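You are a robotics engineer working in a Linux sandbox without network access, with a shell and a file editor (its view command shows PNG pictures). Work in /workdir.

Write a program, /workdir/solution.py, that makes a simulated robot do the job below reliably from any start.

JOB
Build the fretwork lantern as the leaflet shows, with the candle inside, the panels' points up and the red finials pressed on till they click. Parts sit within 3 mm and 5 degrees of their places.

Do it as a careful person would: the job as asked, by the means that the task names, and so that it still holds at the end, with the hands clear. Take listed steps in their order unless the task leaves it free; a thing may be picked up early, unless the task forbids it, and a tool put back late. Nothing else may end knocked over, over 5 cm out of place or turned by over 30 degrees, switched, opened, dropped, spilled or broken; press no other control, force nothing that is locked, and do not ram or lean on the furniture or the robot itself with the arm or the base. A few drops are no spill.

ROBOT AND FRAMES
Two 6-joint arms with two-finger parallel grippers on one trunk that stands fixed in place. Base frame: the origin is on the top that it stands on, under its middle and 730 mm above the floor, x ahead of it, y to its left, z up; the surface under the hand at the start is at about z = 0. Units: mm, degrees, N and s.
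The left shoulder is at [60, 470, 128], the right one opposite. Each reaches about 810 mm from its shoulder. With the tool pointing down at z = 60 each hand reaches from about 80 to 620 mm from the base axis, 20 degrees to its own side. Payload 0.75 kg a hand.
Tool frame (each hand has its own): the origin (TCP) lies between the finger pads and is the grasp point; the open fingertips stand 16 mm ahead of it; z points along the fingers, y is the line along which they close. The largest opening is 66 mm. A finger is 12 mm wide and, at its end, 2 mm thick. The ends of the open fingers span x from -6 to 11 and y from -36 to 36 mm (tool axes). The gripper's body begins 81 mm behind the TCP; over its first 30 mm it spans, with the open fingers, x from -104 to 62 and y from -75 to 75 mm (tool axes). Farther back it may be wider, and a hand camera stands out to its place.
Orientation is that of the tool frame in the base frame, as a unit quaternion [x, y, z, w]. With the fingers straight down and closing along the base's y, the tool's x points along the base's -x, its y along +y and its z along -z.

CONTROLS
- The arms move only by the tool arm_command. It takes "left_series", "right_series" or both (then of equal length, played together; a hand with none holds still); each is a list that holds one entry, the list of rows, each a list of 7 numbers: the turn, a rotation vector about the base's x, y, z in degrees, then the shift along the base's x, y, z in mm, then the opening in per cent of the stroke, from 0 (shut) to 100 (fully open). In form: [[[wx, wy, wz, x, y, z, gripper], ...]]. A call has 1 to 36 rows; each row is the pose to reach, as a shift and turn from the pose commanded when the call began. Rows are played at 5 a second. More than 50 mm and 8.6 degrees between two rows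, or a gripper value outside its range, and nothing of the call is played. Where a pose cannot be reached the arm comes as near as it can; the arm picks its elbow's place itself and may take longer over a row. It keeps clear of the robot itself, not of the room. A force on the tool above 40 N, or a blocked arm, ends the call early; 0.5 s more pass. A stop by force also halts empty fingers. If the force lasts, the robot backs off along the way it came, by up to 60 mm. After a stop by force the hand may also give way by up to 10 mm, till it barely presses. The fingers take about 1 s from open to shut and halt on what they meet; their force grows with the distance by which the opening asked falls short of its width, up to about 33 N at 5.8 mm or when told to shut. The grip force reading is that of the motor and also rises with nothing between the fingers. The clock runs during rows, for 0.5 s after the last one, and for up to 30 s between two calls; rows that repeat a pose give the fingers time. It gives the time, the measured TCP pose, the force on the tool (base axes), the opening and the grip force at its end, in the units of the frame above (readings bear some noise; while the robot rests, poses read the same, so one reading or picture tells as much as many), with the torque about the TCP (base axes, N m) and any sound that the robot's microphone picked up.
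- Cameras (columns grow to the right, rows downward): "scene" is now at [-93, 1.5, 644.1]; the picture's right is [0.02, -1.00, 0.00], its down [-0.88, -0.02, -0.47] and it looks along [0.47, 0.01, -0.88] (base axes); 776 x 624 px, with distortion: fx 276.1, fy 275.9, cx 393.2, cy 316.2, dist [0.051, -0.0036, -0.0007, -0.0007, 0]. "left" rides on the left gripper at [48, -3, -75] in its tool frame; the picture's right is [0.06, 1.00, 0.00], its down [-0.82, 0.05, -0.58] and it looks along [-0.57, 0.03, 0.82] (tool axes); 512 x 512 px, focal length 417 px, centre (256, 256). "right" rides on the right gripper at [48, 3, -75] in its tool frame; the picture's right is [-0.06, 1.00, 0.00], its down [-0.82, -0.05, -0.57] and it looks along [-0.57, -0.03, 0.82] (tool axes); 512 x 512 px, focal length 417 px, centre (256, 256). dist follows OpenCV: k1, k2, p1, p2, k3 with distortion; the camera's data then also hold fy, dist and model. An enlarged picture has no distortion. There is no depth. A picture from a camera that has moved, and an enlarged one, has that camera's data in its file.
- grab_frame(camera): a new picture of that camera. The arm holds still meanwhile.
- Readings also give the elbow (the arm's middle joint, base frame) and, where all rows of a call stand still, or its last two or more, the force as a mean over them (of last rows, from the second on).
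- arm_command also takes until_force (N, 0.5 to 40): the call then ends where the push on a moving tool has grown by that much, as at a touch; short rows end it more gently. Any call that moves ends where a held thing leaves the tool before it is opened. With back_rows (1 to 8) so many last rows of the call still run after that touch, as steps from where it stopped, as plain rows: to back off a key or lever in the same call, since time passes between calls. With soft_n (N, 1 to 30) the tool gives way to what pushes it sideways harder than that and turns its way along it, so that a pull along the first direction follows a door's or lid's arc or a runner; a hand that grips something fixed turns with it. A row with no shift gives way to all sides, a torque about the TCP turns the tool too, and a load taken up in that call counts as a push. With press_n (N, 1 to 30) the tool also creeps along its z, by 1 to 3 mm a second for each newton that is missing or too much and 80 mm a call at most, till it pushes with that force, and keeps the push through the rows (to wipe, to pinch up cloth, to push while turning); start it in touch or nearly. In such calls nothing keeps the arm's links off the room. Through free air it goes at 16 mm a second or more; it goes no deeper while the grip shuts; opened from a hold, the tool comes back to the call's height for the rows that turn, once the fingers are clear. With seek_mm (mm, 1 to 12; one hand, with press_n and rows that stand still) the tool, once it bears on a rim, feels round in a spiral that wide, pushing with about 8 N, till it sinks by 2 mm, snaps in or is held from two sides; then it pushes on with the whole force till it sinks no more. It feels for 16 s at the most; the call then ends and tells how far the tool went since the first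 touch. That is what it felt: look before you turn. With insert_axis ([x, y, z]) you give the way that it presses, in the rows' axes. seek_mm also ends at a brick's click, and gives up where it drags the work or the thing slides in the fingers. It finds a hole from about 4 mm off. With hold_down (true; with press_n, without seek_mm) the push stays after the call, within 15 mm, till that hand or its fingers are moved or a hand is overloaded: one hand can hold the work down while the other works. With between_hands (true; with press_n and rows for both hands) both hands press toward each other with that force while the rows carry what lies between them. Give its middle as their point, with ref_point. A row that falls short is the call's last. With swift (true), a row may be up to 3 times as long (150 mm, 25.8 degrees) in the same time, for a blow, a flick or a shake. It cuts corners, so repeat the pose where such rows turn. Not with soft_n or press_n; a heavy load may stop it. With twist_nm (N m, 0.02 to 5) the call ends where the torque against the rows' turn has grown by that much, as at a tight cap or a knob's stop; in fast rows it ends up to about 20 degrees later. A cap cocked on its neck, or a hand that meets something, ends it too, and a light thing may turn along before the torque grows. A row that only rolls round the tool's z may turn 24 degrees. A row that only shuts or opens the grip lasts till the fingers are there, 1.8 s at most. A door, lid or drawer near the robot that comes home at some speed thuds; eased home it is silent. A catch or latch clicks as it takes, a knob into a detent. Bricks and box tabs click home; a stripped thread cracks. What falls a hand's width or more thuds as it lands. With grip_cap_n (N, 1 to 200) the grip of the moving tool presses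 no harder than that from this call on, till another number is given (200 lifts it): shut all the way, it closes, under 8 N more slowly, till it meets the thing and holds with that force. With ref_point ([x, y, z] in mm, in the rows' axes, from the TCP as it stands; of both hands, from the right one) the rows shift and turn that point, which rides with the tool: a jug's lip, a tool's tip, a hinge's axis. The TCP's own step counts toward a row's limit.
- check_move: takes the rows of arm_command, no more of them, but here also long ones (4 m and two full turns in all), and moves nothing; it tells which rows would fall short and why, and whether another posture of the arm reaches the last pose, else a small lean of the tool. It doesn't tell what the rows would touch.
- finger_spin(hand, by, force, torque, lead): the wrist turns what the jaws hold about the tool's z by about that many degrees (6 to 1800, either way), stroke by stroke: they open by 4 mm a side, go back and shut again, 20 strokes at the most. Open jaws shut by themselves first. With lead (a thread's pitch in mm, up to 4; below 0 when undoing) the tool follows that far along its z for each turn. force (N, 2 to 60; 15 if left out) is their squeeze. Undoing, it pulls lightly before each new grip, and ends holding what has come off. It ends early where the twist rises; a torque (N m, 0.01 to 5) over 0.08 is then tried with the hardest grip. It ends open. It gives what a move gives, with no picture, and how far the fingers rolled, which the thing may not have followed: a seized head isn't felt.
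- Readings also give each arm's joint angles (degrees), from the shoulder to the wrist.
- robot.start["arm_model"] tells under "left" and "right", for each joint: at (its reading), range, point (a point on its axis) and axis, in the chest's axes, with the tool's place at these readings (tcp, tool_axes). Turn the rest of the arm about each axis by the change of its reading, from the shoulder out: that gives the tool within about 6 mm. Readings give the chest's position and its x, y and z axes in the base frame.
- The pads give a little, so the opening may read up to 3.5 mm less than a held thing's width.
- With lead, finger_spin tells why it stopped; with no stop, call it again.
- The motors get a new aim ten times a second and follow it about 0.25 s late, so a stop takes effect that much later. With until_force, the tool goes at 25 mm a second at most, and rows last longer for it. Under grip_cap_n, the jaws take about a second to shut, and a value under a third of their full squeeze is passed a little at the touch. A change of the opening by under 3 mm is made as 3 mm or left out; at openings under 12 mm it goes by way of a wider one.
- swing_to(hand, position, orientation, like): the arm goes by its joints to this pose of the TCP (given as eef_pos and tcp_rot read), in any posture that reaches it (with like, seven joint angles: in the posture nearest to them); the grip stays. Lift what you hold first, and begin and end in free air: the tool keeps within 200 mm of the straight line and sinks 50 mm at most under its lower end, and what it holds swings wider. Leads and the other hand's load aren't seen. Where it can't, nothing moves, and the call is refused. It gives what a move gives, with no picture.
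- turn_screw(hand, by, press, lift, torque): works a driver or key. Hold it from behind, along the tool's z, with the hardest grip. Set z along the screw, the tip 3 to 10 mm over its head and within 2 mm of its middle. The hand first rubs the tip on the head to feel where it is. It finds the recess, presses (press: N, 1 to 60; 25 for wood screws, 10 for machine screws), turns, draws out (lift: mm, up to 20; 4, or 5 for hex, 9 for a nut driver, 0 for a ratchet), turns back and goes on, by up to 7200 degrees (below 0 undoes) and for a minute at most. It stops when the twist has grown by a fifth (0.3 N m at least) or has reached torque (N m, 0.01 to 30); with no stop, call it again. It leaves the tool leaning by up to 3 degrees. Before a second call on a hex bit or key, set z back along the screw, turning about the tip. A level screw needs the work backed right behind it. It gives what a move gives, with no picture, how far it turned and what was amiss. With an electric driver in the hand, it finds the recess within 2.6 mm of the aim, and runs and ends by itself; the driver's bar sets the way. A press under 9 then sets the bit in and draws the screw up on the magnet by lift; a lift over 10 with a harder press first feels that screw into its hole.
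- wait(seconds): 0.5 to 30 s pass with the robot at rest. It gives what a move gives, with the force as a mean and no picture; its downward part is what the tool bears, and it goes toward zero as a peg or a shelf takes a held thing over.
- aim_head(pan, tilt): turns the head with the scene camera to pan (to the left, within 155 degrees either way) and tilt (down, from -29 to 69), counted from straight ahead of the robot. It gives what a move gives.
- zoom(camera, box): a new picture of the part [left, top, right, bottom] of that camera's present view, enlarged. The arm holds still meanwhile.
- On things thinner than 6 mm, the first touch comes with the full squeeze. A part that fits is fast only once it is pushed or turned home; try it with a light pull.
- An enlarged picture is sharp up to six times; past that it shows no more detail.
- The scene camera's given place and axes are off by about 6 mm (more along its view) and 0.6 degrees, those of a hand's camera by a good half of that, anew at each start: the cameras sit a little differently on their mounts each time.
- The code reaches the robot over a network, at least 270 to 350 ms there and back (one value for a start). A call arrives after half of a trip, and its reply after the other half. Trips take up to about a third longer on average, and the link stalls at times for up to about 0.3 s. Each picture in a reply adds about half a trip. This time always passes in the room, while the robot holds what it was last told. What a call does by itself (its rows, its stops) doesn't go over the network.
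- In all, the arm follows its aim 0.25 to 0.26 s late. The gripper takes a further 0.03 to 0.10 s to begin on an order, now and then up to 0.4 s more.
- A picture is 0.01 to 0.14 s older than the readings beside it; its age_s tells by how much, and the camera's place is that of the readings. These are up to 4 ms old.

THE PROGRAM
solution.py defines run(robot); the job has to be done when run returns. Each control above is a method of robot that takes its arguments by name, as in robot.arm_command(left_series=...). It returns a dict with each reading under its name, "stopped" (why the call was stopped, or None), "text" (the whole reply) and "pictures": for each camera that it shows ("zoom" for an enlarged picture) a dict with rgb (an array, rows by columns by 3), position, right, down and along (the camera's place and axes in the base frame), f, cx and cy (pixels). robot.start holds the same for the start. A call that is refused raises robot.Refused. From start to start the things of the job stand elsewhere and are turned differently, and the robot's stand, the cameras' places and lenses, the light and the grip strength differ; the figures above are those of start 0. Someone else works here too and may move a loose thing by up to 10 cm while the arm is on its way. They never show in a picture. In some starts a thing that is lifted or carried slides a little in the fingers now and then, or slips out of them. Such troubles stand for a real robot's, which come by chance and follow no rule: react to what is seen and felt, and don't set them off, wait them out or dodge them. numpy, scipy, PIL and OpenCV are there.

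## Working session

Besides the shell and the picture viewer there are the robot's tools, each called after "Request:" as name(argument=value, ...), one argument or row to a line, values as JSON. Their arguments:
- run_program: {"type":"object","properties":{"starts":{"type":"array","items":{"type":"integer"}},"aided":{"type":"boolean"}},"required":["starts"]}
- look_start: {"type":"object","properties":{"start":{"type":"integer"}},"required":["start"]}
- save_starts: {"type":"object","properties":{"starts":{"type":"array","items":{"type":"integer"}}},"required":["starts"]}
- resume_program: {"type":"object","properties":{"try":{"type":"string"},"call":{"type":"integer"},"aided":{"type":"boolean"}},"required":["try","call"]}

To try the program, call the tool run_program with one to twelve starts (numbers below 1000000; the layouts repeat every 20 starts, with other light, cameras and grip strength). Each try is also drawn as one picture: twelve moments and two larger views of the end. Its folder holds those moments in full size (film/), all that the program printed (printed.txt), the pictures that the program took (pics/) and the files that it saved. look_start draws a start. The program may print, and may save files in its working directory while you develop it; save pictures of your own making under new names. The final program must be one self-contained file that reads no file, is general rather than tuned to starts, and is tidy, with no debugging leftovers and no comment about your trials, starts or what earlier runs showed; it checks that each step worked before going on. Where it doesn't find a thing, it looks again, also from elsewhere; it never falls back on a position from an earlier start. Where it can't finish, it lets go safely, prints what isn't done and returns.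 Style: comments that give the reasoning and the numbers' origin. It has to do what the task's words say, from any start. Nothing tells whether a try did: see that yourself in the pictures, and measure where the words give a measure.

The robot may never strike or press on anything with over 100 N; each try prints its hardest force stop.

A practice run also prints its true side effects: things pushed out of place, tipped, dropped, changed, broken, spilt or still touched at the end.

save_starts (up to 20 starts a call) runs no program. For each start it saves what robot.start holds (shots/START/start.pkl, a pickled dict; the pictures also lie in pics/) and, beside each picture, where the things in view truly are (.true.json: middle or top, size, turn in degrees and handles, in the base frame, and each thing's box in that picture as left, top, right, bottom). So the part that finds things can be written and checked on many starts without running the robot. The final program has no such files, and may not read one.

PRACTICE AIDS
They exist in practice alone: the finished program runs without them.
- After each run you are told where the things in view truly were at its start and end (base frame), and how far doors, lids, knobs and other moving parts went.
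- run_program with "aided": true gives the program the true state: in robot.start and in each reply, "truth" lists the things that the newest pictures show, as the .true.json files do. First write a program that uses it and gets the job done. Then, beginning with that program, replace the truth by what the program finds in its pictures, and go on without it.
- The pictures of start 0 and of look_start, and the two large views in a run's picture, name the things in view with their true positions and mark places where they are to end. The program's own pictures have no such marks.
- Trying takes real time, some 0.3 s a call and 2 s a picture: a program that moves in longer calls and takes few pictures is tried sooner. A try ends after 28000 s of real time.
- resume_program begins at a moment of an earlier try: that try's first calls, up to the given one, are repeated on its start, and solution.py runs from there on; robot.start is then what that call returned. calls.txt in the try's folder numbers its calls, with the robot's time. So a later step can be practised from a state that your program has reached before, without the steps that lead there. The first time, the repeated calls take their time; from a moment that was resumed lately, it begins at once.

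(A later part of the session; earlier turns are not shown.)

```bash
cd /workdir && cat src/a_geom.py src/b_shape.py
```

```text
import itertools

import cv2
import numpy as np
from scipy.sparse.csgraph import dijkstra
from scipy.spatial import ConvexHull
from scipy.spatial.transform import Rotation

# ----------------------------------------------------------------------------
# Geometry. Poses are 4x4 matrices; lengths are mm and angles degrees.
# ----------------------------------------------------------------------------
UP = np.array([0.0, 0.0, 1.0])


def rot_x(a):
    c, s = np.cos(np.radians(a)), np.sin(np.radians(a))
    return np.array([[1.0, 0, 0], [0, c, -s], [0, s, c]])


def rot_y(a):
    c, s = np.cos(np.radians(a)), np.sin(np.radians(a))
    return np.array([[c, 0, s], [0, 1.0, 0], [-s, 0, c]])


def rot_z(a):
    c, s = np.cos(np.radians(a)), np.sin(np.radians(a))
    return np.array([[c, -s, 0], [s, c, 0], [0, 0, 1.0]])


def from_rotvec(v):
    return cv2.Rodrigues(np.radians(np.asarray(v, float)))[0]


def to_rotvec(R):
    return Rotation.from_matrix(R).as_rotvec(degrees=True)


def frame(p=(0, 0, 0), R=None):
    T = np.eye(4)
    T[:3, 3] = p
    if R is not None:
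        T[:3, :3] = R
    return T


def inv(T):
    return frame(-T[:3, :3].T @ T[:3, 3], T[:3, :3].T)


def apply(T, points):
    return np.asarray(points, float) @ T[:3, :3].T + T[:3, 3]


def shifted(T, d):
    T = np.array(T)
    T[..., :3, 3] += d
    return T


def nudged(T, d):
    """T shifted by d[:3] and turned about its own origin by the rotation vector d[3:]."""
    return frame(T[:3, 3] + d[:3], from_rotvec(d[3:]) @ T[:3, :3])


def difference(A, B):
    """The d for which nudged(B, d) is A."""
    return np.r_[A[:3, 3] - B[:3, 3], to_rotvec(A[:3, :3] @ B[:3, :3].T)]


def norm(v):
    return float(np.linalg.norm(v))


def lengths(v):
    return np.linalg.norm(v, axis=-1)


def unit(v):
    return np.asarray(v, float) / np.maximum(np.linalg.norm(v, axis=-1, keepdims=True), 1e-9)


def wrap(a, period=360.0):
    return (a + period / 2) % period - period / 2


def yaw_of(T):
    return float(np.degrees(np.arctan2(T[1, 0] - T[0, 1], T[0, 0] + T[1, 1])))


def tilt_of(T):
    return float(np.degrees(np.arccos(np.clip(T[2, 2], -1, 1))))


def upright(T):
    """T with its tilt taken out."""
    return frame(T[:3, 3], rot_z(yaw_of(T)))


def apart(A, B):
    """How far two poses are from each other over the table."""
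    return norm(A[:2, 3] - B[:2, 3])


def pointing(yaw, lean=0.0, roll=0.0):
    """Tool axes with the fingers down and the hand's camera looking towards the bearing yaw;
    with lean the fingers point ahead along that bearing."""
    return rot_z(yaw) @ rot_y(-lean) @ rot_x(roll) @ np.diag([-1.0, 1.0, -1.0])


# ----------------------------------------------------------------------------
# Shapes: the edges that a camera can see of a part, and the solids that hide things.
# ----------------------------------------------------------------------------
class Solid:
    """A convex body, given by its corners."""

    def __init__(self, corners):
        self.corners = np.asarray(corners, float)
        hull = ConvexHull(self.corners)
        self.planes = hull.equations[np.unique(hull.equations.round(4), axis=0, return_index=True)[1]]
        self.triangles = self.corners[hull.simplices]

    def surface(self, step):
        """Points all over the body's faces, about step apart, and its corners."""
        points = []
        for a, b, c in self.triangles:
            n = int(np.ceil(1.5 * lengths([a - b, b - c, c - a]).max() / step))
            points += [a + (i * (b - a) + j * (c - a)) / n for i in range(n + 1) for j in range(n + 1 - i)]
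        points = np.array(points)
        return np.vstack([self.corners, points[np.unique(np.round(points / step), axis=0, return_index=True)[1]]])

    def hides(self, eye, points, margin):
        """Which points lie behind the body, grown by margin, as seen from eye."""
        start = self.planes[:, :3] @ eye + self.planes[:, 3] - margin
        slope = (points - eye) @ self.planes[:, :3].T
        slope[np.abs(slope) < 1e-9] = 1e-9
        t = -start / slope
        enter = np.where(slope < 0, t, 0).max(axis=1)
        leave = np.where(slope > 0, t, 1).min(axis=1)
        return (enter < leave) & (enter < 1)

    def distance(self, points):
        """A lower bound on each point's distance from the body; below zero inside."""
        return (points @ self.planes[:, :3].T + self.planes[:, 3]).max(axis=1)


def box(x, y, z):
    return Solid(list(itertools.product(x, y, z)))


def ring(radius, z, centre=(0, 0), n=12):
    a = np.arange(n) * 2 * np.pi / n
    return np.c_[centre[0] + radius * np.cos(a), centre[1] + radius * np.sin(a), np.full(n, float(z))]


class Shape:
    """Points along a part's edges, each with the edge's direction and its kind.

    An edge has the material on its left, seen from outside the part. Kind RIM says that the
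    other side is a hole, which is the darker side; kind EDGE says nothing about the sides.
    """
    EDGE, RIM = 0, 1

    def __init__(self):
        self.samples = np.zeros((0, 9))     # point, direction, kind, weight, tag
        self.turned = []                    # round bodies, whose edges depend on the point of view
        self.solids = []                    # (solid, pose)

    def _add(self, points, directions, kind, weight, tag):
        extra = np.tile([kind, weight, tag], (len(points), 1))
        self.samples = np.vstack([self.samples, np.c_[points, directions, extra]])

    def line(self, a, b, step=3.0, kind=EDGE, weight=1.0, tag=0):
        a, b = np.array(a, float), np.array(b, float)
        n = max(1, round(norm(b - a) / step))
        t = (np.arange(n)[:, None] + 1.0) / (n + 1.0)
        self._add(a + t * (b - a), np.tile(unit(b - a), (n, 1)), kind, weight, tag)

    def outline(self, corners, z, **how):
        for a, b in zip(corners, corners[1:] + corners[:1]):
            self.line((*a, z), (*b, z), **how)

    def circle(self, radius, z, centre=(0, 0), step=3.0, kind=EDGE, weight=1.0, tag=0):
        points = ring(radius, z, centre, max(8, round(2 * np.pi * radius / step)))
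        along = unit(np.cross(UP, points - (*centre, z)))
        self._add(points, -along if kind == self.RIM else along, kind, weight, tag)

    def lathe(self, profile, creases=(), step=2.0):
        """A convex body of revolution about z through the (radius, z) pairs of profile, from the bottom up.
        It shows its outline, and an edge all round at the pairs whose numbers are in creases."""
        self.turned.append((np.array(profile, float), creases, step, np.eye(4)))
        self.add_solid(Solid(np.vstack([ring(r, z, n=16) for r, z in profile])))

    def add_solid(self, solid):
        self.solids.append((solid, np.eye(4)))

    def joined(self, other, T):
        """This shape together with another one at the pose T in it."""
        both = Shape()
        moved = other.samples.copy()
        moved[:, :3] = apply(T, moved[:, :3])
        moved[:, 3:6] = moved[:, 3:6] @ T[:3, :3].T
        both.samples = np.vstack([self.samples, moved])
        both.turned = self.turned + [(*rest, T @ P) for *rest, P in other.turned]
        both.solids = self.solids + [(s, T @ P) for s, P in other.solids]
        return both

    def placed(self, T):
        return [(s, T @ P) for s, P in self.solids]

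    def seen_from(self, eye):
        """The samples, with the outlines that the round surfaces show from eye (in the part's frame)."""
        rows = [self.samples]
        for profile, creases, step, P in self.turned:
            points, directions = outline_of(profile, creases, step, apply(inv(P), eye))
            rest = np.tile([self.EDGE, 1.0, 0], (len(points), 1))
            rows.append(np.c_[apply(P, points), directions @ P[:3, :3].T, rest])
        return np.vstack(rows)


def outline_of(profile, creases, step, eye):
    """Points and directions along the edges that a body of revolution shows from eye."""
    normals = np.vstack([[0, -1], unit(np.diff(profile, axis=0))[:, ::-1] * (1, -1), [0, 1]])
    bearing, far = np.arctan2(eye[1], eye[0]), max(np.hypot(eye[0], eye[1]), 1e-6)
    points, directions = [], []
    for k, (r, z) in enumerate(profile):
        # A circle of the profile is an outline where one face beside it turns to the eye and the other away.
        circle = ring(r, z, n=max(8, round(2 * np.pi * r / step)))
        out = unit(circle * (1, 1, 0))
        below, above = (n_r * (out @ eye - r) + n_z * (eye[2] - z) > 0 for n_r, n_z in normals[k:k + 2])
        shown = (below | above) if k in creases else (below != above)
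        points.append(circle[shown])
        directions.append(np.cross(UP, out[shown]))
        # So are the two lines of the cone above it where its normal is square to the line of sight.
        n_r, n_z = normals[k + 1]
        c = (n_r * r + n_z * (z - eye[2])) / (n_r * far) if abs(n_r) > 1e-6 else 2.0
        if abs(c) < 0.98:
            n = max(1, round(norm(profile[k + 1] - profile[k]) / step))
            t = (np.arange(n)[:, None] + 0.5) / n
            for a in (bearing - np.arccos(c), bearing + np.arccos(c)):
                low, high = (np.array([p * np.cos(a), p * np.sin(a), h]) for p, h in profile[k:k + 2])
                points.append(low + t * (high - low))
                directions.append(np.tile(unit(high - low), (n, 1)))
    return np.vstack(points), np.vstack(directions)


def hidden(eye, points, solids, margin):
    out = np.zeros(len(points), bool)
    for solid, T in solids:
        back = inv(T)
        out |= solid.hides(apply(back, eye), apply(back, points), margin)
    return out


def square(half, centre=(0, 0)):
    return [(centre[0] + half * i, centre[1] + half * j) for i, j in ((1, 1), (-1, 1), (-1, -1), (1, -1))]
```

```bash
cd /workdir && cat src/c_parts.py src/d_fit.py
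```

```text
# ----------------------------------------------------------------------------
# The kit's parts, measured in close-up pictures. Each part's origin is the middle of the
# face that it stands on; a post's is the middle of its shoulder, above the tenon.
# ----------------------------------------------------------------------------
PITCH = 46.0            # from the lantern's axis to a post's, along each side
FOOT_TOP = 22.0
RECESS_RADIUS, RECESS_DEPTH = 23.45, 4.8
TENON, POST_BODY, PIN = 16.0, 105.0, 21.0
PANEL_HALF, PANEL_HEIGHT = 40.5, 104.0
ROOF_THICK, ROOF_HOLE = 10.0, 26.4
CORNERS = square(PITCH)


def make_foot():
    s = Shape()
    s.outline(square(63.55), FOOT_TOP - 0.45, step=6, weight=0.5, tag=1)
    s.outline(square(63.7), 0.45, step=8, weight=0.3, tag=2)
    for corner in CORNERS:
        s.outline(square(6.05, corner)[::-1], FOOT_TOP, step=2, kind=Shape.RIM, tag=3)
    s.circle(RECESS_RADIUS, FOOT_TOP, step=4, weight=0.7, tag=4)
    s.add_solid(box((-63.5, 63.5), (-63.5, 63.5), (0.5, FOOT_TOP - 0.5)))
    return s


def make_post():
    """The grooves, 5 mm wide and deep, are in the faces towards -x and -y."""
    s = Shape()
    h, w, floor = 9.88, 2.5, -5.0       # the rounded corners show 0.1 mm inside the 20 mm square
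    section = [(h, h), (-h, h), (-h, w), (floor, w), (floor, -w), (-h, -w), (-h, -h),
               (-w, -h), (-w, floor), (w, floor), (w, -h), (h, -h)]
    for z, tag in ((0.2, 1), (POST_BODY - 0.2, 2)):
        s.outline(section, z, step=1.5, tag=tag)
    for x, y in section:
        if max(abs(x), abs(y)) == h:
            s.line((x, y, 0), (x, y, POST_BODY), step=5, tag=3 if abs(x) == abs(y) else 4)
    s.outline(square(6), -TENON, step=2, tag=5)
    for x, y in square(6):
        s.line((x, y, -TENON), (x, y, 0), tag=6)
    s.lathe([(3.5, POST_BODY - 1), (3.5, POST_BODY + PIN - 2), (2.0, POST_BODY + PIN)], creases=[2], step=1.5)
    for x, y in (((floor, h), (floor, h)), ((-h, h), (w, h)), ((w, h), (-h, h)), ((-h, -w), (-h, -w))):
        s.add_solid(box(x, y, (0.2, POST_BODY - 0.2)))
    s.add_solid(box((-6, 6), (-6, 6), (-TENON, 0.2)))
    return s


def make_panel():
    s = Shape()
    rim = [(PANEL_HALF * i, 2 * j) for i, j in square(1)]
    for z, tag in ((0, 1), (PANEL_HEIGHT, 2)):
        for a, b in zip(rim, rim[1:] + rim[:1]):        # seen from above, only the short edges tell where it ends
            s.line((*a, z), (*b, z), step=3 if a[1] == b[1] else 0.5, tag=tag)
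    for x, y in rim:
        s.line((x, y, 0), (x, y, PANEL_HEIGHT), step=4, tag=3)
    s.add_solid(box((-PANEL_HALF, PANEL_HALF), (-2, 2), (0, PANEL_HEIGHT)))
    return s


def make_roof():
    s = Shape()
    s.outline(square(61.65), ROOF_THICK - 0.45, step=6, weight=0.5, tag=1)
    s.outline(square(61.65), 0.45, step=8, weight=0.3, tag=2)
    for corner in CORNERS:
        s.circle(4.05, ROOF_THICK, corner, step=1.5, kind=Shape.RIM, tag=3)
    s.circle(ROOF_HOLE, ROOF_THICK, step=4, tag=4)
    s.add_solid(box((-61.6, 61.6), (-61.6, 61.6), (0.5, ROOF_THICK - 0.5)))
    return s


def make_cup():
    s = Shape()
    s.lathe([(22.0, 0), (22.85, 1), (22.85, 14)], creases=[2])
    s.circle(20.8, 14, step=2)
    return s


def make_candle():
    s = Shape()
    s.lathe([(17.4, 0), (18.85, 2), (18.85, 34.2), (16.5, 38)], creases=[3])
    return s


def make_finial():
    s = Shape()
    s.lathe([(8.85, 0), (11, 5.1), (11, 16), (9.4, 20.6), (5.5, 24)], step=1.0)
    return s


def make_cowl():
    s = Shape()
    s.lathe([(24.7, 0), (25.8, 2), (25.8, 7)], step=3)
    s.lathe([(30.95, 7), (30.95, 9), (24.3, 15.7), (16.9, 19.3), (7.5, 22)], creases=[1], step=3)
    s.lathe([(7.5, 20), (7.5, 36), (4, 39)], creases=[1, 2], step=1.5)
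    return s


class Rest:
    """A way for a part to stand or lie: its pose, the yaws worth trying, how far off that may be,
    and the piece of rack round it, if any."""

    def __init__(self, R, z, yaws, tilt=1.0, rack=None):
        self.pose, self.yaws, self.rack = frame([0, 0, z], R), list(yaws), rack
        turn = 0.5 * (self.yaws[1] - self.yaws[0]) if len(self.yaws) > 1 else 0.1
        self.sigma = [4.0, 4.0, 2.0 + tilt / 2, tilt, tilt, turn]


class Kind:
    """What is known of one sort of part.

    tone is its colour against the table's: the logarithms of red to green, of blue to green, and of red.
    core are points spread through its body. rests begin with the one that the kit is laid out in.
    turns are the turns about its axis that leave it the same.
    holds are the ways to take it: the bearing of the hand's camera, and the point that the fingertips reach;
    the fingers may lean by lean at the most, and it is width wide between them.
    seats are its places in the foot's frame. Its tips come to them first, entry before it is home.
    """

    def __init__(self, name, shape, tone, core, rests, turns, holds, width, seats, entry, tips=((0, 0, 0),), lean=60):
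        self.name, self.shape, self.tone, self.core = name, shape, np.float32(tone), np.array(core)
        self.rests, self.turns, self.holds, self.width, self.lean = rests, list(turns), holds, width, lean
        self.seats, self.entry, self.tips = seats, entry, np.array(tips, float)
        self.count, self.round = len(seats), len(self.turns) > 4
        self.opening = width + 14.0         # the fingers pass 7 mm from it on either side
        self.cloud = np.vstack([solid.surface(7.0) for solid, _ in shape.solids])
        self.radius = lengths(self.cloud[:, :2]).max()
        self.standing = next((rest for rest in rests if not rest.rack and tilt_of(rest.pose) == 0), None)


FLAT, ON_SIDE = np.eye(3), rot_y(90)
QUARTERS, ALL_ROUND = range(0, 360, 90), range(0, 360, 15)
EAVES = FOOT_TOP + POST_BODY
PLATE = np.vstack([ring(34, 0, n=8), [(*c, 0) for c in square(55) + [(56, 0), (0, 56), (-56, 0), (0, -56)]]])


def four(*place):
    return [frame(R=rot_z(a)) @ frame(place) for a in QUARTERS]


# The foot and the roof are wider than the fingers open, so they are pinched between their edge and their hole.
FOOT = Kind("foot", make_foot(), (0.46, -0.28, 0.3), PLATE + 20 * UP,
            rests=[Rest(FLAT, 0, range(0, 90, 10))], turns=QUARTERS,
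            holds=[(b, (0, (64 + RECESS_RADIUS) / 2, FOOT_TOP - 4.0)) for b in (0, 180)], width=64 - RECESS_RADIUS,
            seats=[frame()], entry=0.0, lean=30)
CUP = Kind("cup", make_cup(), (0.42, -0.76, 0.1), np.vstack([ring(17, 7, n=8), ring(7, 4, n=4)]),
           rests=[Rest(FLAT, 0, [0])], turns=ALL_ROUND, holds=[(0, (0, 0, 6.0))], width=46.0,
           seats=[frame([0, 0, FOOT_TOP - RECESS_DEPTH])], entry=RECESS_DEPTH)
CANDLE = Kind("candle", make_candle(), (0.58, -0.6, 0.6), np.vstack([ring(13, z, n=6) for z in (6, 32)]),
              rests=[Rest(FLAT, 0, [0]), Rest(ON_SIDE, 19, range(0, 360, 30))], turns=ALL_ROUND,
              holds=[(0, (0, 0, 17.0))], width=38.0, seats=[frame([0, 0, FOOT_TOP - RECESS_DEPTH + 3])], entry=11.0)
POST = Kind("post", make_post(), (0.23, -0.17, 0.38),
            [(x, y, z) for z in (5, 35, 70, 100) for x, y in square(6.5)] + [(0, 0, 115)],
            rests=[Rest(FLAT, 20, range(0, 360, 30), rack=box((-27, 27), (-27, 27), (-20, -0.5)))]
            + [Rest(ON_SIDE @ rot_z(a), 10, range(0, 360, 15)) for a in QUARTERS],
            turns=[0], holds=[(b, (0, 0, 76.0)) for b in QUARTERS], width=20.0,
            seats=four(PITCH, PITCH, FOOT_TOP), entry=TENON, tips=[(0, 0, -TENON)])
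# A panel stands in its rack with the point of its fretwork up, and is held beside that point, where it is solid.
PANEL = Kind("panel", make_panel(), (0.4, -0.29, -0.4), [(x, 0, z) for x in (-35, 0, 35) for z in (25, 50, 75, 99)],
             rests=[Rest(FLAT, 4, range(0, 180, 12), tilt=2.0, rack=box((-51, 51), (-28, 28), (-4, 16))),
                    Rest(rot_x(90), 2, range(0, 360, 12))],
             turns=(0, 180), holds=[(0, (-15, 0, z)) for z in (72.0, 60.0)], width=4.0,
             seats=four(0, PITCH, FOOT_TOP), entry=POST_BODY, tips=[(-PANEL_HALF, 0, 0), (PANEL_HALF, 0, 0)])
ROOF = Kind("roof", make_roof(), (0.46, -0.28, 0.3), PLATE + 8 * UP,
            rests=[Rest(FLAT, 12, range(0, 90, 10), tilt=2.0, rack=box((-50, 50), (-50, 50), (-12, -0.5))),
                   Rest(FLAT, 0, range(0, 90, 10), tilt=4.0)],
            turns=QUARTERS, holds=[(b, (0, (62 + ROOF_HOLE) / 2, 1.5)) for b in (0, 180)], width=62 - ROOF_HOLE,
            seats=[frame([0, 0, EAVES])], entry=PIN, tips=[(*c, 0) for c in CORNERS], lean=30)
FINIAL = Kind("finial", make_finial(), (1.2, 0.17, 0.35), np.vstack([ring(6, z, n=4) for z in (6, 17)]),
              rests=[Rest(FLAT, 0, [0]), Rest(ON_SIDE, 11, range(0, 360, 30))], turns=ALL_ROUND,
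              holds=[(0, (0, 0, 7.0))], width=22.0, seats=four(PITCH, PITCH, EAVES + ROOF_THICK), entry=PIN - ROOF_THICK)
COWL = Kind("cowl", make_cowl(), (0.35, -0.62, 0.1), np.vstack([ring(24, 10, n=8), ring(13, 17, n=4), [(0, 0, 30)]]),
            rests=[Rest(FLAT, 0, [0])], turns=ALL_ROUND, holds=[(0, (0, 0, 24.0))], width=15.0,
            seats=[frame([0, 0, EAVES + ROOF_THICK - 7])], entry=7.0)
KIT = (FOOT, CUP, CANDLE, POST, PANEL, ROOF, FINIAL, COWL)      # in the leaflet's order

# ----------------------------------------------------------------------------
# Pictures, and fitting a shape's edges to them.
# ----------------------------------------------------------------------------
class View:
    """A picture without distortion, and the pose of its camera (x right, y down, z along)."""

    def __init__(self, picture):
        self.rgb = picture["rgb"]
        self.smooth = cv2.GaussianBlur(self.rgb.astype(np.float32), (0, 0), 0.7)
        axes = np.c_[picture["right"], picture["down"], picture["along"]]
        self.pose = frame(picture["position"], Rotation.from_matrix(axes).as_matrix())
        self.f = picture["f"]
        # The given centre counts from the picture's corner, array indices from the first pixel's middle.
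        self.centre = np.array([picture["cx"], picture["cy"]]) - 0.5
        self.size = np.array(self.rgb.shape[1::-1])
        self.tool = frame()     # the pose of the hand that the camera rides on
        self.screens = []       # the parts of the robot that are in the picture

    def correct(self, C):
        """Moves the camera, and the robot with it."""
        self.pose, self.tool = C @ self.pose, C @ self.tool
        self.screens = [(solid, C @ T) for solid, T in self.screens]

    @property
    def eye(self):
        return self.pose[:3, 3]

    def project(self, points):
        c = apply(inv(self.pose), points)
        return self.centre + self.f * c[..., :2] / np.maximum(c[..., 2:], 1e-3)

    def ray(self, pixel):
        xy = (np.asarray(pixel, float) - self.centre) / self.f
        return np.concatenate([xy, np.ones_like(xy[..., :1])], axis=-1) @ self.pose[:3, :3].T

    def on_level(self, pixel, z):
        d = self.ray(pixel)
        return self.eye + d * (z - self.eye[2]) / np.minimum(d[..., 2:], -1e-3)

    def shows(self, points, border=3):
        uv = self.project(points)
        return ((uv > border) & (uv < self.size - 1 - border)).all(axis=-1)

    def colours(self, uv):
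        uv = np.asarray(uv, np.float32)
        grid = uv.reshape(uv.shape[0], -1, 2)
        out = cv2.remap(self.smooth, grid[..., 0], grid[..., 1], cv2.INTER_LINEAR, borderMode=cv2.BORDER_REPLICATE)
        return out.reshape(*uv.shape[:-1], 3)


def warmth(rgb):
    """Every part of the kit is redder than it is blue; the table, the leaflet and the robot are not."""
    return (rgb[..., 0] - rgb[..., 2]) / (rgb[..., 0] + rgb[..., 2] + 12.0)


class Matches:
    """For each visible edge sample of a shape: the likeliest picture edges along its normal."""
    PEAKS = 4

    def __init__(self, view, shape, T, others, spread):
        rows = shape.seen_from(apply(inv(T), view.eye))
        points = apply(T, rows[:, :3])
        along = view.project(points + 0.01 * rows[:, 3:6] @ T[:3, :3].T) - view.project(points)
        depth = (points - view.eye) @ view.pose[:3, 2]
        keep = view.shows(points) & (depth > 10)
        keep &= np.linalg.norm(along, axis=1) * depth / (0.01 * view.f) > 0.08     # not seen end-on
        keep[keep] = ~(hidden(view.eye, points[keep], shape.placed(T), -0.12)
                       | hidden(view.eye, points[keep], others, 0.4)
                       | hidden(view.eye, points[keep], view.screens, 0.0))
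        self.rows, self.points, depth = rows[keep], points[keep], depth[keep]
        self.count = len(self.rows)
        if not self.count:
            return
        along = unit(along[keep])
        self.normal = np.c_[-along[:, 1], along[:, 0]]      # to the edge's right, away from the material
        self.uv = view.project(self.points)
        self.scale = view.f / depth                         # pixels per mm
        slant = ((self.uv - view.centre) / view.f * self.normal).sum(axis=1)
        pull = np.c_[self.normal, -slant] @ view.pose[:3, :3].T * self.scale[:, None]
        self.jacobian = np.c_[pull, np.radians(np.cross(self.points - T[:3, 3], pull))]
        self.doubt = np.sqrt(((self.jacobian @ spread) ** 2).sum(axis=1))
        self._find_peaks(view, along, int(np.clip(2.5 * np.percentile(self.doubt, 90) + 4, 5, 90)))

    def _find_peaks(self, view, along, reach):
        steps = np.arange(-reach - 2, reach + 3, dtype=float)
        line = self.uv[:, None] + steps[None, :, None] * self.normal[:, None]
        profile = sum(view.colours(line + k * along[:, None]) for k in (-1.5, 0, 1.5)) / 3
        change = (profile[:, 2:] - profile[:, :-2]) / 2
        steep = np.linalg.norm(change, axis=2)
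        before, here, after = steep[:, :-2], steep[:, 1:-1], steep[:, 2:]
        inner, outer = profile[:, :-4], profile[:, 4:]
        # Contrast is taken relative to the brightness; 4 % a pixel is about what wood grain gives.
        contrast = here / (np.linalg.norm(profile[:, 2:-2], axis=2) + 40)
        strength = contrast ** 2 / (contrast ** 2 + 0.035 ** 2)
        strength *= (here > before) & (here >= after)
        strength *= np.maximum(warmth(inner), warmth(outer)) > 0.07
        strength *= (self.rows[:, 6, None] != Shape.RIM) | (outer.sum(axis=2) < inner.sum(axis=2))
        inside = ((line[:, 2:-2] > 1) & (line[:, 2:-2] < view.size - 2)).all(axis=2)
        strength *= inside
        offset = steps[2:-2] + 0.5 * (before - after) / np.minimum(before - 2 * here + after, -1e-6) * (strength > 0)
        near = np.exp(-0.5 * (offset / (2 * self.doubt[:, None] + 3)) ** 2)
        best = np.argsort(-strength * near, axis=1)[:, :self.PEAKS]
        self.offset = np.take_along_axis(offset, best, axis=1)
        self.strength = np.take_along_axis(strength, best, axis=1)


class Fit:
    """A fitted pose, its covariance, and the share of the visible edges that were found in the picture."""

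    def __init__(self, pose, covariance, support, count):
        self.pose, self.covariance, self.support, self.count = pose, covariance, support, count

    @property
    def sigma(self):
        return np.sqrt(np.diag(self.covariance))

    @property
    def merit(self):
        """For choosing among fits: edges found count for it, and edges missed count double against it."""
        return self.count * (3 * self.support - 2)


def fit_pose(views, shape, guess, sigma, others=(), tries=1500):
    """The pose near guess at which the shape's edges lie on the pictures' edges.

    sigma says how far off the guess may be: six standard deviations (shift, turn) or a covariance.
    Many poses drawn from that spread are scored first, since a part's edges run close beside
    one another and a plain descent would settle on the wrong one.
    """
    prior = np.diag(np.square(sigma, dtype=float)) if np.ndim(sigma) == 1 else np.array(sigma)
    stiffness, root = np.linalg.inv(prior), np.linalg.cholesky(prior)
    rng = np.random.default_rng(0)
    T, result = guess, Fit(guess, prior, 0.0, 0)
    for share, draws in ((1.0, tries), (0.35, tries // 3), (0.08, 0), (0.02, 0)):
        found = [m for m in (Matches(v, shape, T, others, share * root) for v in views) if m.count]
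        if sum(m.count for m in found) < 6:
            return Fit(guess, prior, 0.0, 0)
        J, offset, strength, doubt, scale, rows = (
            np.concatenate([getattr(m, k) for m in found])
            for k in ("jacobian", "offset", "strength", "doubt", "scale", "rows"))
        weight = rows[:, 7]
        sharp = np.hypot(0.55, 0.1 * scale)         # pixels: blur, and 0.1 mm for the model
        moved = difference(T, guess)

        def agreement(d, width):
            miss = offset - (d @ J.T)[..., None]
            return strength * np.exp(-0.5 * (miss / width[:, None]) ** 2)

        def score(d, width):
            far = np.einsum("...i,ij,...j", d + moved, stiffness, d + moved)
            return agreement(d, width).max(axis=-1) @ weight - 0.004 * weight.sum() * far

        def descend(d, widths):
            for width in widths:
                agree = agreement(d, width)
                total = agree.sum(axis=1)
                target = (agree * offset).sum(axis=1) / (total + 1e-9)
                # Neighbouring samples share their errors, so about three count as one.
                w = weight * total / (total + 0.3) / width ** 2 / 3
                H = J.T @ (J * w[:, None]) + stiffness
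                d = np.linalg.solve(H, J.T @ (w * target) - stiffness @ moved)
            return d, H

        starts = np.zeros((1, 6))
        if draws:
            drawn = (rng.standard_normal((draws, 6)) @ (share * root).T).astype(np.float32)
            marks = np.concatenate([score(part, np.hypot(sharp, 0.25 * doubt))
                                    for part in np.array_split(drawn, 1 + draws // 200)])
            starts = np.vstack([starts, drawn[np.argsort(-marks)[:10]]])
        widths = [np.hypot(sharp, k * doubt) for k in (0.25, 0.25, 0.15, 0.1, 0.05, 0, 0, 0)]
        d, H = max((descend(d, widths) for d in starts), key=lambda r: score(r[0], sharp))
        T = nudged(T, d)
        hits = (np.abs(offset - (J @ d)[:, None]) < 2 * sharp[:, None]) & (strength > 0.25)
        result = Fit(T, np.linalg.inv(H), float(hits.any(axis=1) @ weight / weight.sum()), len(weight))
    return result
```

```bash
cd /workdir && cat src/e_arm.py src/f_calib.py
```

```text
# ----------------------------------------------------------------------------
# An arm. Its joints read up to five degrees off and stick within a dead band, so every move
# is worked out in joint angles, corrected for both, and only then turned into rows.
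# ----------------------------------------------------------------------------
class Trouble(Exception):
    """A step that didn't work out, in words."""


def wedge(*levels):
    """A finger's piece through (z, x from, x to, y from, y to), y counted outwards from the fingertip's face."""
    return Solid([(x, y, z) for z, x0, x1, y0, y1 in levels for x in (x0, x1) for y in (y0, y1)])


# The hand in its tool frame, measured in pictures from the other hand's camera.
FINGER = [wedge((16.3, -2, 9.3, -0.3, 2.6), (-37, -23, 19.5, 2.5, 27)),
          wedge((-37, -23, 19.5, 2.5, 27), (-52, -29, 29, 3.5, 29), (-80, -20, 20, 4.5, 29))]
HAND_BODY = [box((-37, 31), (-76, 76), (-116, -78)),        # the rail
             box((20, 62), (-9, 9), (-96, -72)),            # the camera
             box((-120, -36), (-24, 24), (-144, -92)),      # a bracket on the other side
             box((-39, 30), (-36, 36), (-228, -116))]       # the wrist
PAD = np.array([3.5, 0.0, 12.0])        # where the fingers press on what they hold


def fingers(tool, opening):
    return [(piece, tool @ np.diag([1.0, side, 1, 1]) @ frame([0, opening / 2, 0]))
            for side in (1, -1) for piece in FINGER]


class Arm:
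    # Link lengths and the upper arm's crank (mm, degrees), fitted to the readings.
    UPPER, CRANK, FORE, HAND = 305.85, 11.21, 300.0, 199.7
    # Joint ranges with a margin. The waist is refused beyond -55 and 76 degrees ("would meet the
    # robot's body"), and the wrist is kept bent, away from the posture where two of its axes line up.
    LOW = np.array([-50.0, -95.0, 24.0, -150.0, 12.0, -170.0])
    HIGH = np.array([75.0, 68.0, 165.0, 150.0, 123.0, 170.0])
    STROKE = 66.0

    def __init__(self, robot, name):
        self.robot, self.name = robot, name
        self.side = 1 if name == "right" else -1
        self.shoulder = np.array([60.0, -470.0 * self.side, 128.1])
        self.errors = np.zeros(15)      # of the joints' zeros, the camera's mount and the base's place
        self._read(robot.start)
        self.mount = inv(self.forward(self.q)) @ View(robot.start["pictures"][name]).pose
        self.aim = self.q.copy()        # the joint angles last commanded
        self.aim_known = False
        self.asked = self.STROKE        # the opening last commanded
        self.snapped = False            # whether a snap has been heard
        self.load, self.hold = None, None       # the thing in the fingers, and its pose in the tool frame
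        # A joint comes to rest at its aim, plus its droop, less its dead band in the way that it went.
        # Both are learnt on the move, from these typical values on.
        self.droop = np.array([0.0, 0.7, 0.6, 0.0, 0.0, 0.0])
        self.band = np.array([0.33, 0.62, 0.5, 0.16, 0.13, 0.33])
        self.doubt = np.array([np.diag([b, 0.25 * b]) ** 2 for b in self.band])

    # -- kinematics --
    def links(self, q):
        """The elbow, the wrist and the tool's pose for true joint angles."""
        R = rot_z(self.side * q[0])
        elbow = self.shoulder + R @ rot_y(q[1] + self.CRANK)[:, 2] * self.UPPER
        R = R @ rot_y(q[1] + q[2])
        wrist = elbow + R[:, 2] * self.FORE
        R = R @ rot_z(self.side * q[3]) @ rot_y(q[4]) @ rot_z(self.side * q[5])
        return elbow, wrist, frame(wrist + R[:, 2] * self.HAND, R)

    def forward(self, q):
        return self.links(q)[2]

    def backward(self, T):
        """The true joint angles for a tool pose, or for many; not numbers where the arm is too short."""
        x, y, z = np.moveaxis(T[..., :3, 3] - self.HAND * T[..., :3, 2] - self.shoulder, -1, 0)
        bearing, slope, far = np.arctan2(y, x), np.arctan2(np.hypot(x, y), z), np.sqrt(x * x + y * y + z * z)
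        with np.errstate(invalid="ignore"):
            upper = slope - np.arccos((self.UPPER ** 2 + far ** 2 - self.FORE ** 2) / (2 * self.UPPER * far))
            fore = slope + np.arccos((self.FORE ** 2 + far ** 2 - self.UPPER ** 2) / (2 * self.FORE * far))
        x, y, z = np.moveaxis(T[..., :3, :3], (-2, -1), (0, 1))         # the tool's axes, turned into the forearm's
        x, y = np.cos(bearing) * x + np.sin(bearing) * y, np.cos(bearing) * y - np.sin(bearing) * x
        x, z = np.cos(fore) * x - np.sin(fore) * z, np.sin(fore) * x + np.cos(fore) * z
        q = [self.side * bearing, upper, fore - upper, self.side * np.arctan2(y[2], x[2]),
             np.arccos(np.clip(z[2], -1, 1)), self.side * np.arctan2(z[1], -z[0])]
        return np.degrees(np.stack(q, axis=-1)) + (0, -self.CRANK, self.CRANK, 0, 0, 0)

    def tool_at(self, q):
        """The tool's true pose at these readings."""
        return shifted(self.forward(q + self.errors[:6]), self.errors[12:])

    def camera_at(self, q, errors=None):
        errors = self.errors if errors is None else errors
        return shifted(self.forward(q + errors[:6]), errors[12:]) @ nudged(self.mount, errors[6:12])

    def readings(self, T):
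        """The readings at which the tool truly is at T."""
        return self.backward(shifted(T, -self.errors[12:])) - self.errors[:6]

    def allows(self, q, margin):
        return ((q > self.LOW + margin) & (q < self.HIGH - margin)).all(axis=-1)

    def joints_for(self, T, margin=0.0):
        q = self.readings(T)
        return q if self.allows(q, margin) else None

    @property
    def tool(self):
        return self.tool_at(self.q)

    @property
    def carried(self):
        """The pose of the thing in the fingers."""
        return self.tool @ self.hold

    def solids(self):
        """The hand and the forearm, as something for the other arm to keep clear of."""
        elbow, wrist, _ = self.links(self.q + self.errors[:6])
        forearm = Solid([end + corner for end in (elbow, wrist) for corner in itertools.product((-40, 40), repeat=3)])
        return [(forearm, frame())] + [(piece, self.tool) for piece in HAND_BODY] + fingers(self.tool, self.opening)

    def viewpoints(self, points, near, far, rng):
        """Random postures from which the camera has one of the points in its picture, above the fingers."""
        poses = []
        for point in rng.choice(points, 1200):
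            R = pointing(rng.uniform(-180, 180), rng.uniform(-25, 45), rng.uniform(-25, 25))
            sight = unit([rng.uniform(-0.15, 0.15), -0.3, 1.0]) * rng.uniform(near, far)
            poses.append(frame(point - R @ apply(self.mount, sight), R))
        q = self.readings(np.array(poses))
        return q[self.allows(q, 3.0)]

    # -- readings --
    def _read(self, reply):
        """The joints' readings are rounded to 0.1 degrees, which is a millimetre at the tool,
        so the three large joints are taken from the tool's position."""
        self.reply = reply
        q = np.delete(np.array(reply[self.name + "_joint angles"], float), 2)
        here = self.forward(q)[:3, 3]
        J = np.array([self.forward(q + 0.1 * step)[:3, 3] - here for step in np.eye(6)[:3]]).T / 0.1
        q[:3] += np.linalg.solve(J.T @ J + np.eye(3), J.T @ (reply[self.name + "_eef_pos"] - here))
        self.q = q
        self.opening = reply[self.name + "_opening"]

    def look(self):
        view = View(self.robot.grab_frame(camera=self.name)["pictures"][self.name])
        view.q = self.q = self.backward(view.pose @ inv(self.mount))
        view.pose = self.camera_at(view.q)
        view.tool = self.tool_at(view.q)
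        view.screens = fingers(view.tool, self.opening)
        return view

    # -- moves --
    def play(self, aims):
        """Commands these joint angles, one row each."""
        for first in range(0, len(aims), 36):
            part, start = np.array(aims[first:first + 36]), self.forward(self.aim)
            share = min(100 * self.asked / self.STROKE, 100.0)
            rows = [np.r_[np.roll(difference(self.forward(a), start), 3), share].tolist() for a in part]
            try:
                self._read(self.robot.arm_command(**{self.name + "_series": [rows]}))
            except self.robot.Refused as refusal:
                self.lose_aim()
                raise Trouble(f"the {self.name} arm refused a move: {refusal}") from None
            self.aim = part[-1].copy()
            self.snapped |= "heard:" in self.reply["text"] and "snap" in self.reply["text"]
            if self.reply["stopped"] or "out of reach" in self.reply["text"]:
                self.lose_aim()
                raise Trouble(f"the {self.name} arm was stopped: {self.reply['stopped'] or 'out of reach'}")

    def lose_aim(self):
        """After a stop, the command lies somewhere near the arm."""
        self.aim, self.aim_known = self.q - self.droop, False

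    def fix_aim(self):
        """Rows count from a command that can't be read; swing_to, in free air, sets it to a known pose."""
        if not self.aim_known:
            aim = np.clip(self.q - self.droop, self.LOW, self.HIGH)
            T = self.forward(aim)
            try:
                self._read(self.robot.swing_to(hand=self.name, position=T[:3, 3].tolist(),
                                               orientation=Rotation.from_matrix(T[:3, :3]).as_quat().tolist(),
                                               like=np.insert(aim, 2, 0).tolist()))
                self.aim, self.aim_known = aim, not self.reply["stopped"]
            except self.robot.Refused:
                pass

    def follow(self, path, free=True):
        """Takes the joints through the readings in path, each aim a dead band ahead of its joint.
        After some rows of rest the aims drop back to the middle of the bands, where the joints don't creep.
        A free move touches nothing, so its end tells of droop and bands."""
        before, path = self.q, np.array(path)
        busy = np.abs(path - before).max(axis=0) > 0.1 * self.band
        way, aims = np.zeros(6), []
        for q, step in zip(path, np.diff(np.vstack([before, path]), axis=0)):
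            way = np.where(busy & (np.abs(step) > 1e-4), np.sign(step), way)
            aims.append(q - self.droop + way * self.band)
        self.play(aims + aims[-1:] * 3 + [path[-1] - self.droop])
        if free:
            travel = min(np.abs(path[-1] - before).max() / 20, 1.0)
            for j in np.flatnonzero(way):       # a Kalman step for each joint that was sent somewhere
                P = self.doubt[j] + np.diag([0.03 + 0.6 * travel, 0.01 + 0.06 * travel]) ** 2 * self.band[j] ** 2
                H = np.array([1.0, -way[j]])
                gain = P @ H / (H @ P @ H + 0.03 ** 2 + (0.12 * self.band[j]) ** 2)
                change = gain * (self.q[j] - path[-1, j])
                self.droop[j] += change[0]
                self.band[j] = np.clip(self.band[j] + change[1], 0.06, 1.2)
                self.doubt[j] = P - np.outer(gain, H @ P)

    def between(self, a, b, pace):
        """Joint angles from a to b, easing in and out, with at most pace mm a row."""
        poses = [self.forward(a + (b - a) * t) for t in np.linspace(0, 1, 9)]
        steps = np.array([difference(B, A) for A, B in zip(poses, poses[1:])])
        need = 8 * max(np.linalg.norm(steps[:, :3], axis=1).max() / pace,
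                       np.linalg.norm(steps[:, 3:], axis=1).max() / 6.5)
        speed = np.r_[0.4, np.ones(max(int(np.ceil(need - 1)), 0)), 0.45, 0.15]
        return a + (b - a) * (np.cumsum(speed) / speed.sum())[:, None]

    def slide(self, T, pace, free=True):
        """Moves the tool along the straight line to T, at pace mm a row."""
        start = self.tool
        d = difference(T, start)
        n = int(max(1, np.ceil(norm(d[:3]) / pace), np.ceil(norm(d[3:]) / 5)))
        path = self.readings(np.array([nudged(start, d * k / n) for k in range(1, n + 1)]))
        if not self.allows(path, -1.0).all():
            raise Trouble(f"the {self.name} arm can't reach that far")
        self.follow(path, free)

    def settle(self, T, point, within, tries):
        """Brings the tool to T in small steps, till the given point of it (tool frame) is that near."""
        for _ in range(tries):
            log('      settle', apply(self.tool, point) - apply(T, point), difference(self.tool, T)[3:], self.q - self.readings(T))  # dev
            if norm(apply(self.tool, point) - apply(T, point)) < within and norm(difference(self.tool, T)[3:]) < 0.6:
                return
            self.slide(T, pace=5.0)

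    def relax(self):
        """Takes the command back to where the arm is, so that it no longer presses."""
        self.play([self.q - self.droop] * 2)

    def grip(self, opening):
        self.asked = opening
        self.relax()


# ----------------------------------------------------------------------------
# Calibration. Pictures of the foot from many postures give the errors of each arm's joint
# zeros, camera mount and base; those alone explain the true poses to about 0.2 mm.
# ----------------------------------------------------------------------------
class Calibration:
    # Spread of the errors: joint zeros (degrees), the mount (mm, degrees) and the base (mm).
    ARM_SIGMA = np.array([1.2, 1.2, 1.2, 3.0, 3.0, 3.0, 3.0, 3.0, 3.0, 0.35, 0.35, 0.35, 4.0, 4.0, 0.7])
    # What the model leaves unexplained in one picture (mm, degrees).
    REST = np.diag([0.18, 0.18, 0.18, 0.06, 0.06, 0.06]) ** 2
    SIGHT = np.diag([0.15, 0.15, 0.3, 0.2, 0.2, 0.08]) ** 2     # and what a fit of the foot typically leaves open

    def __init__(self, arms):
        self.arms = list(arms)
        self.sigma = np.tile(self.ARM_SIGMA, len(self.arms))
        self.state = np.zeros(len(self.sigma))      # the arms' errors, then six for each place of the foot
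        self.covariance = np.diag(self.sigma ** 2)
        self.places = []
        self.sights = []

    def new_place(self, guess, shift, turn):
        """The foot lies flat on the table, somewhere near guess."""
        sigma = [shift, shift, 0.3, 0.05, 0.05, turn]
        self.places.append(guess)
        self.sigma, self.state = np.r_[self.sigma, sigma], np.r_[self.state, np.zeros(6)]
        grown = np.diag(self.sigma ** 2)
        grown[:-6, :-6] = self.covariance
        self.covariance = grown

    @property
    def foot(self):
        return nudged(self.places[-1], self.state[-6:])

    def _columns(self, arm, place):
        return np.r_[15 * self.arms.index(arm) + np.arange(15), 15 * len(self.arms) + 6 * place + np.arange(6)]

    def _miss(self, arm, q, seen, place):
        """How far a sight of the foot (its pose in the camera's frame) is from the foot, and the Jacobian."""
        columns = self._columns(arm, place)

        def miss(x):
            return difference(arm.camera_at(q, x[:15]) @ seen, nudged(self.places[place], x[15:]))

        here = miss(self.state[columns])
        J = np.zeros((6, len(self.state)))
        J[:, columns] = np.array([miss(self.state[columns] + 0.01 * step) - here for step in np.eye(21)]).T / 0.01
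        return here, J

    def jacobian(self, arm, q):
        return self._miss(arm, q, inv(arm.camera_at(q)) @ self.foot, len(self.places) - 1)[1]

    def observe(self, arm, view, others):
        """Fits the foot in a picture from the arm's camera and learns from it. Returns whether it was found."""
        J = self.jacobian(arm, view.q)
        spread = J @ self.covariance @ J.T * 1.5 + 16 * self.REST
        guesses = [self.foot]
        if np.trace(spread[:2, :2]) > 60:       # too vague for the edges alone: begin where the foot's colour is
            gain = spread[:, :2] @ np.linalg.inv(spread[:2, :2] + 30 * np.eye(2))
            search = Search(view, [])
            shifts = [difference(T, self.foot)[:2] for T in search.proposals(FOOT, FOOT.rests[0], search.likeness(FOOT))]
            guesses += [nudged(self.foot, gain @ d) for d in shifts if d @ np.linalg.solve(spread[:2, :2], d) < 20]
            spread = spread - gain @ spread[:2]
        fit = max((fit_pose([view], FOOT.shape, guess, spread, others, tries=2500) for guess in guesses),
                  key=lambda fit: fit.merit)
        fit = fit_pose([view], FOOT.shape, fit.pose, [2, 2, 2, 1, 1, 1], others, tries=300)
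        if fit.support < 0.8 or fit.count < 90:
            return False
        self.sights.append((arm, view.q, inv(view.pose) @ fit.pose, len(self.places) - 1,
                            np.linalg.inv(fit.covariance + self.REST)))
        for _ in range(2):
            H = np.diag(self.sigma ** -2.0)
            g = H @ self.state
            for *sight, weight in self.sights:
                miss, J = self._miss(*sight)
                weight = weight / (1 + miss @ weight @ miss / 30)       # a wrong fit mustn't spoil the rest
                H, g = H + J.T @ weight @ J, g + J.T @ weight @ miss
            self.covariance = np.linalg.inv(H)
            self.state = self.state - self.covariance @ g
        for k, each in enumerate(self.arms):
            each.errors = self.state[15 * k:15 * k + 15]
        return True

    def worth(self, arm, q):
        """What a picture from this posture would tell, in nats."""
        J = self.jacobian(arm, q)
        return 0.5 * np.linalg.slogdet(np.eye(6) + np.linalg.solve(self.REST + self.SIGHT, J @ self.covariance @ J.T))[1]
```

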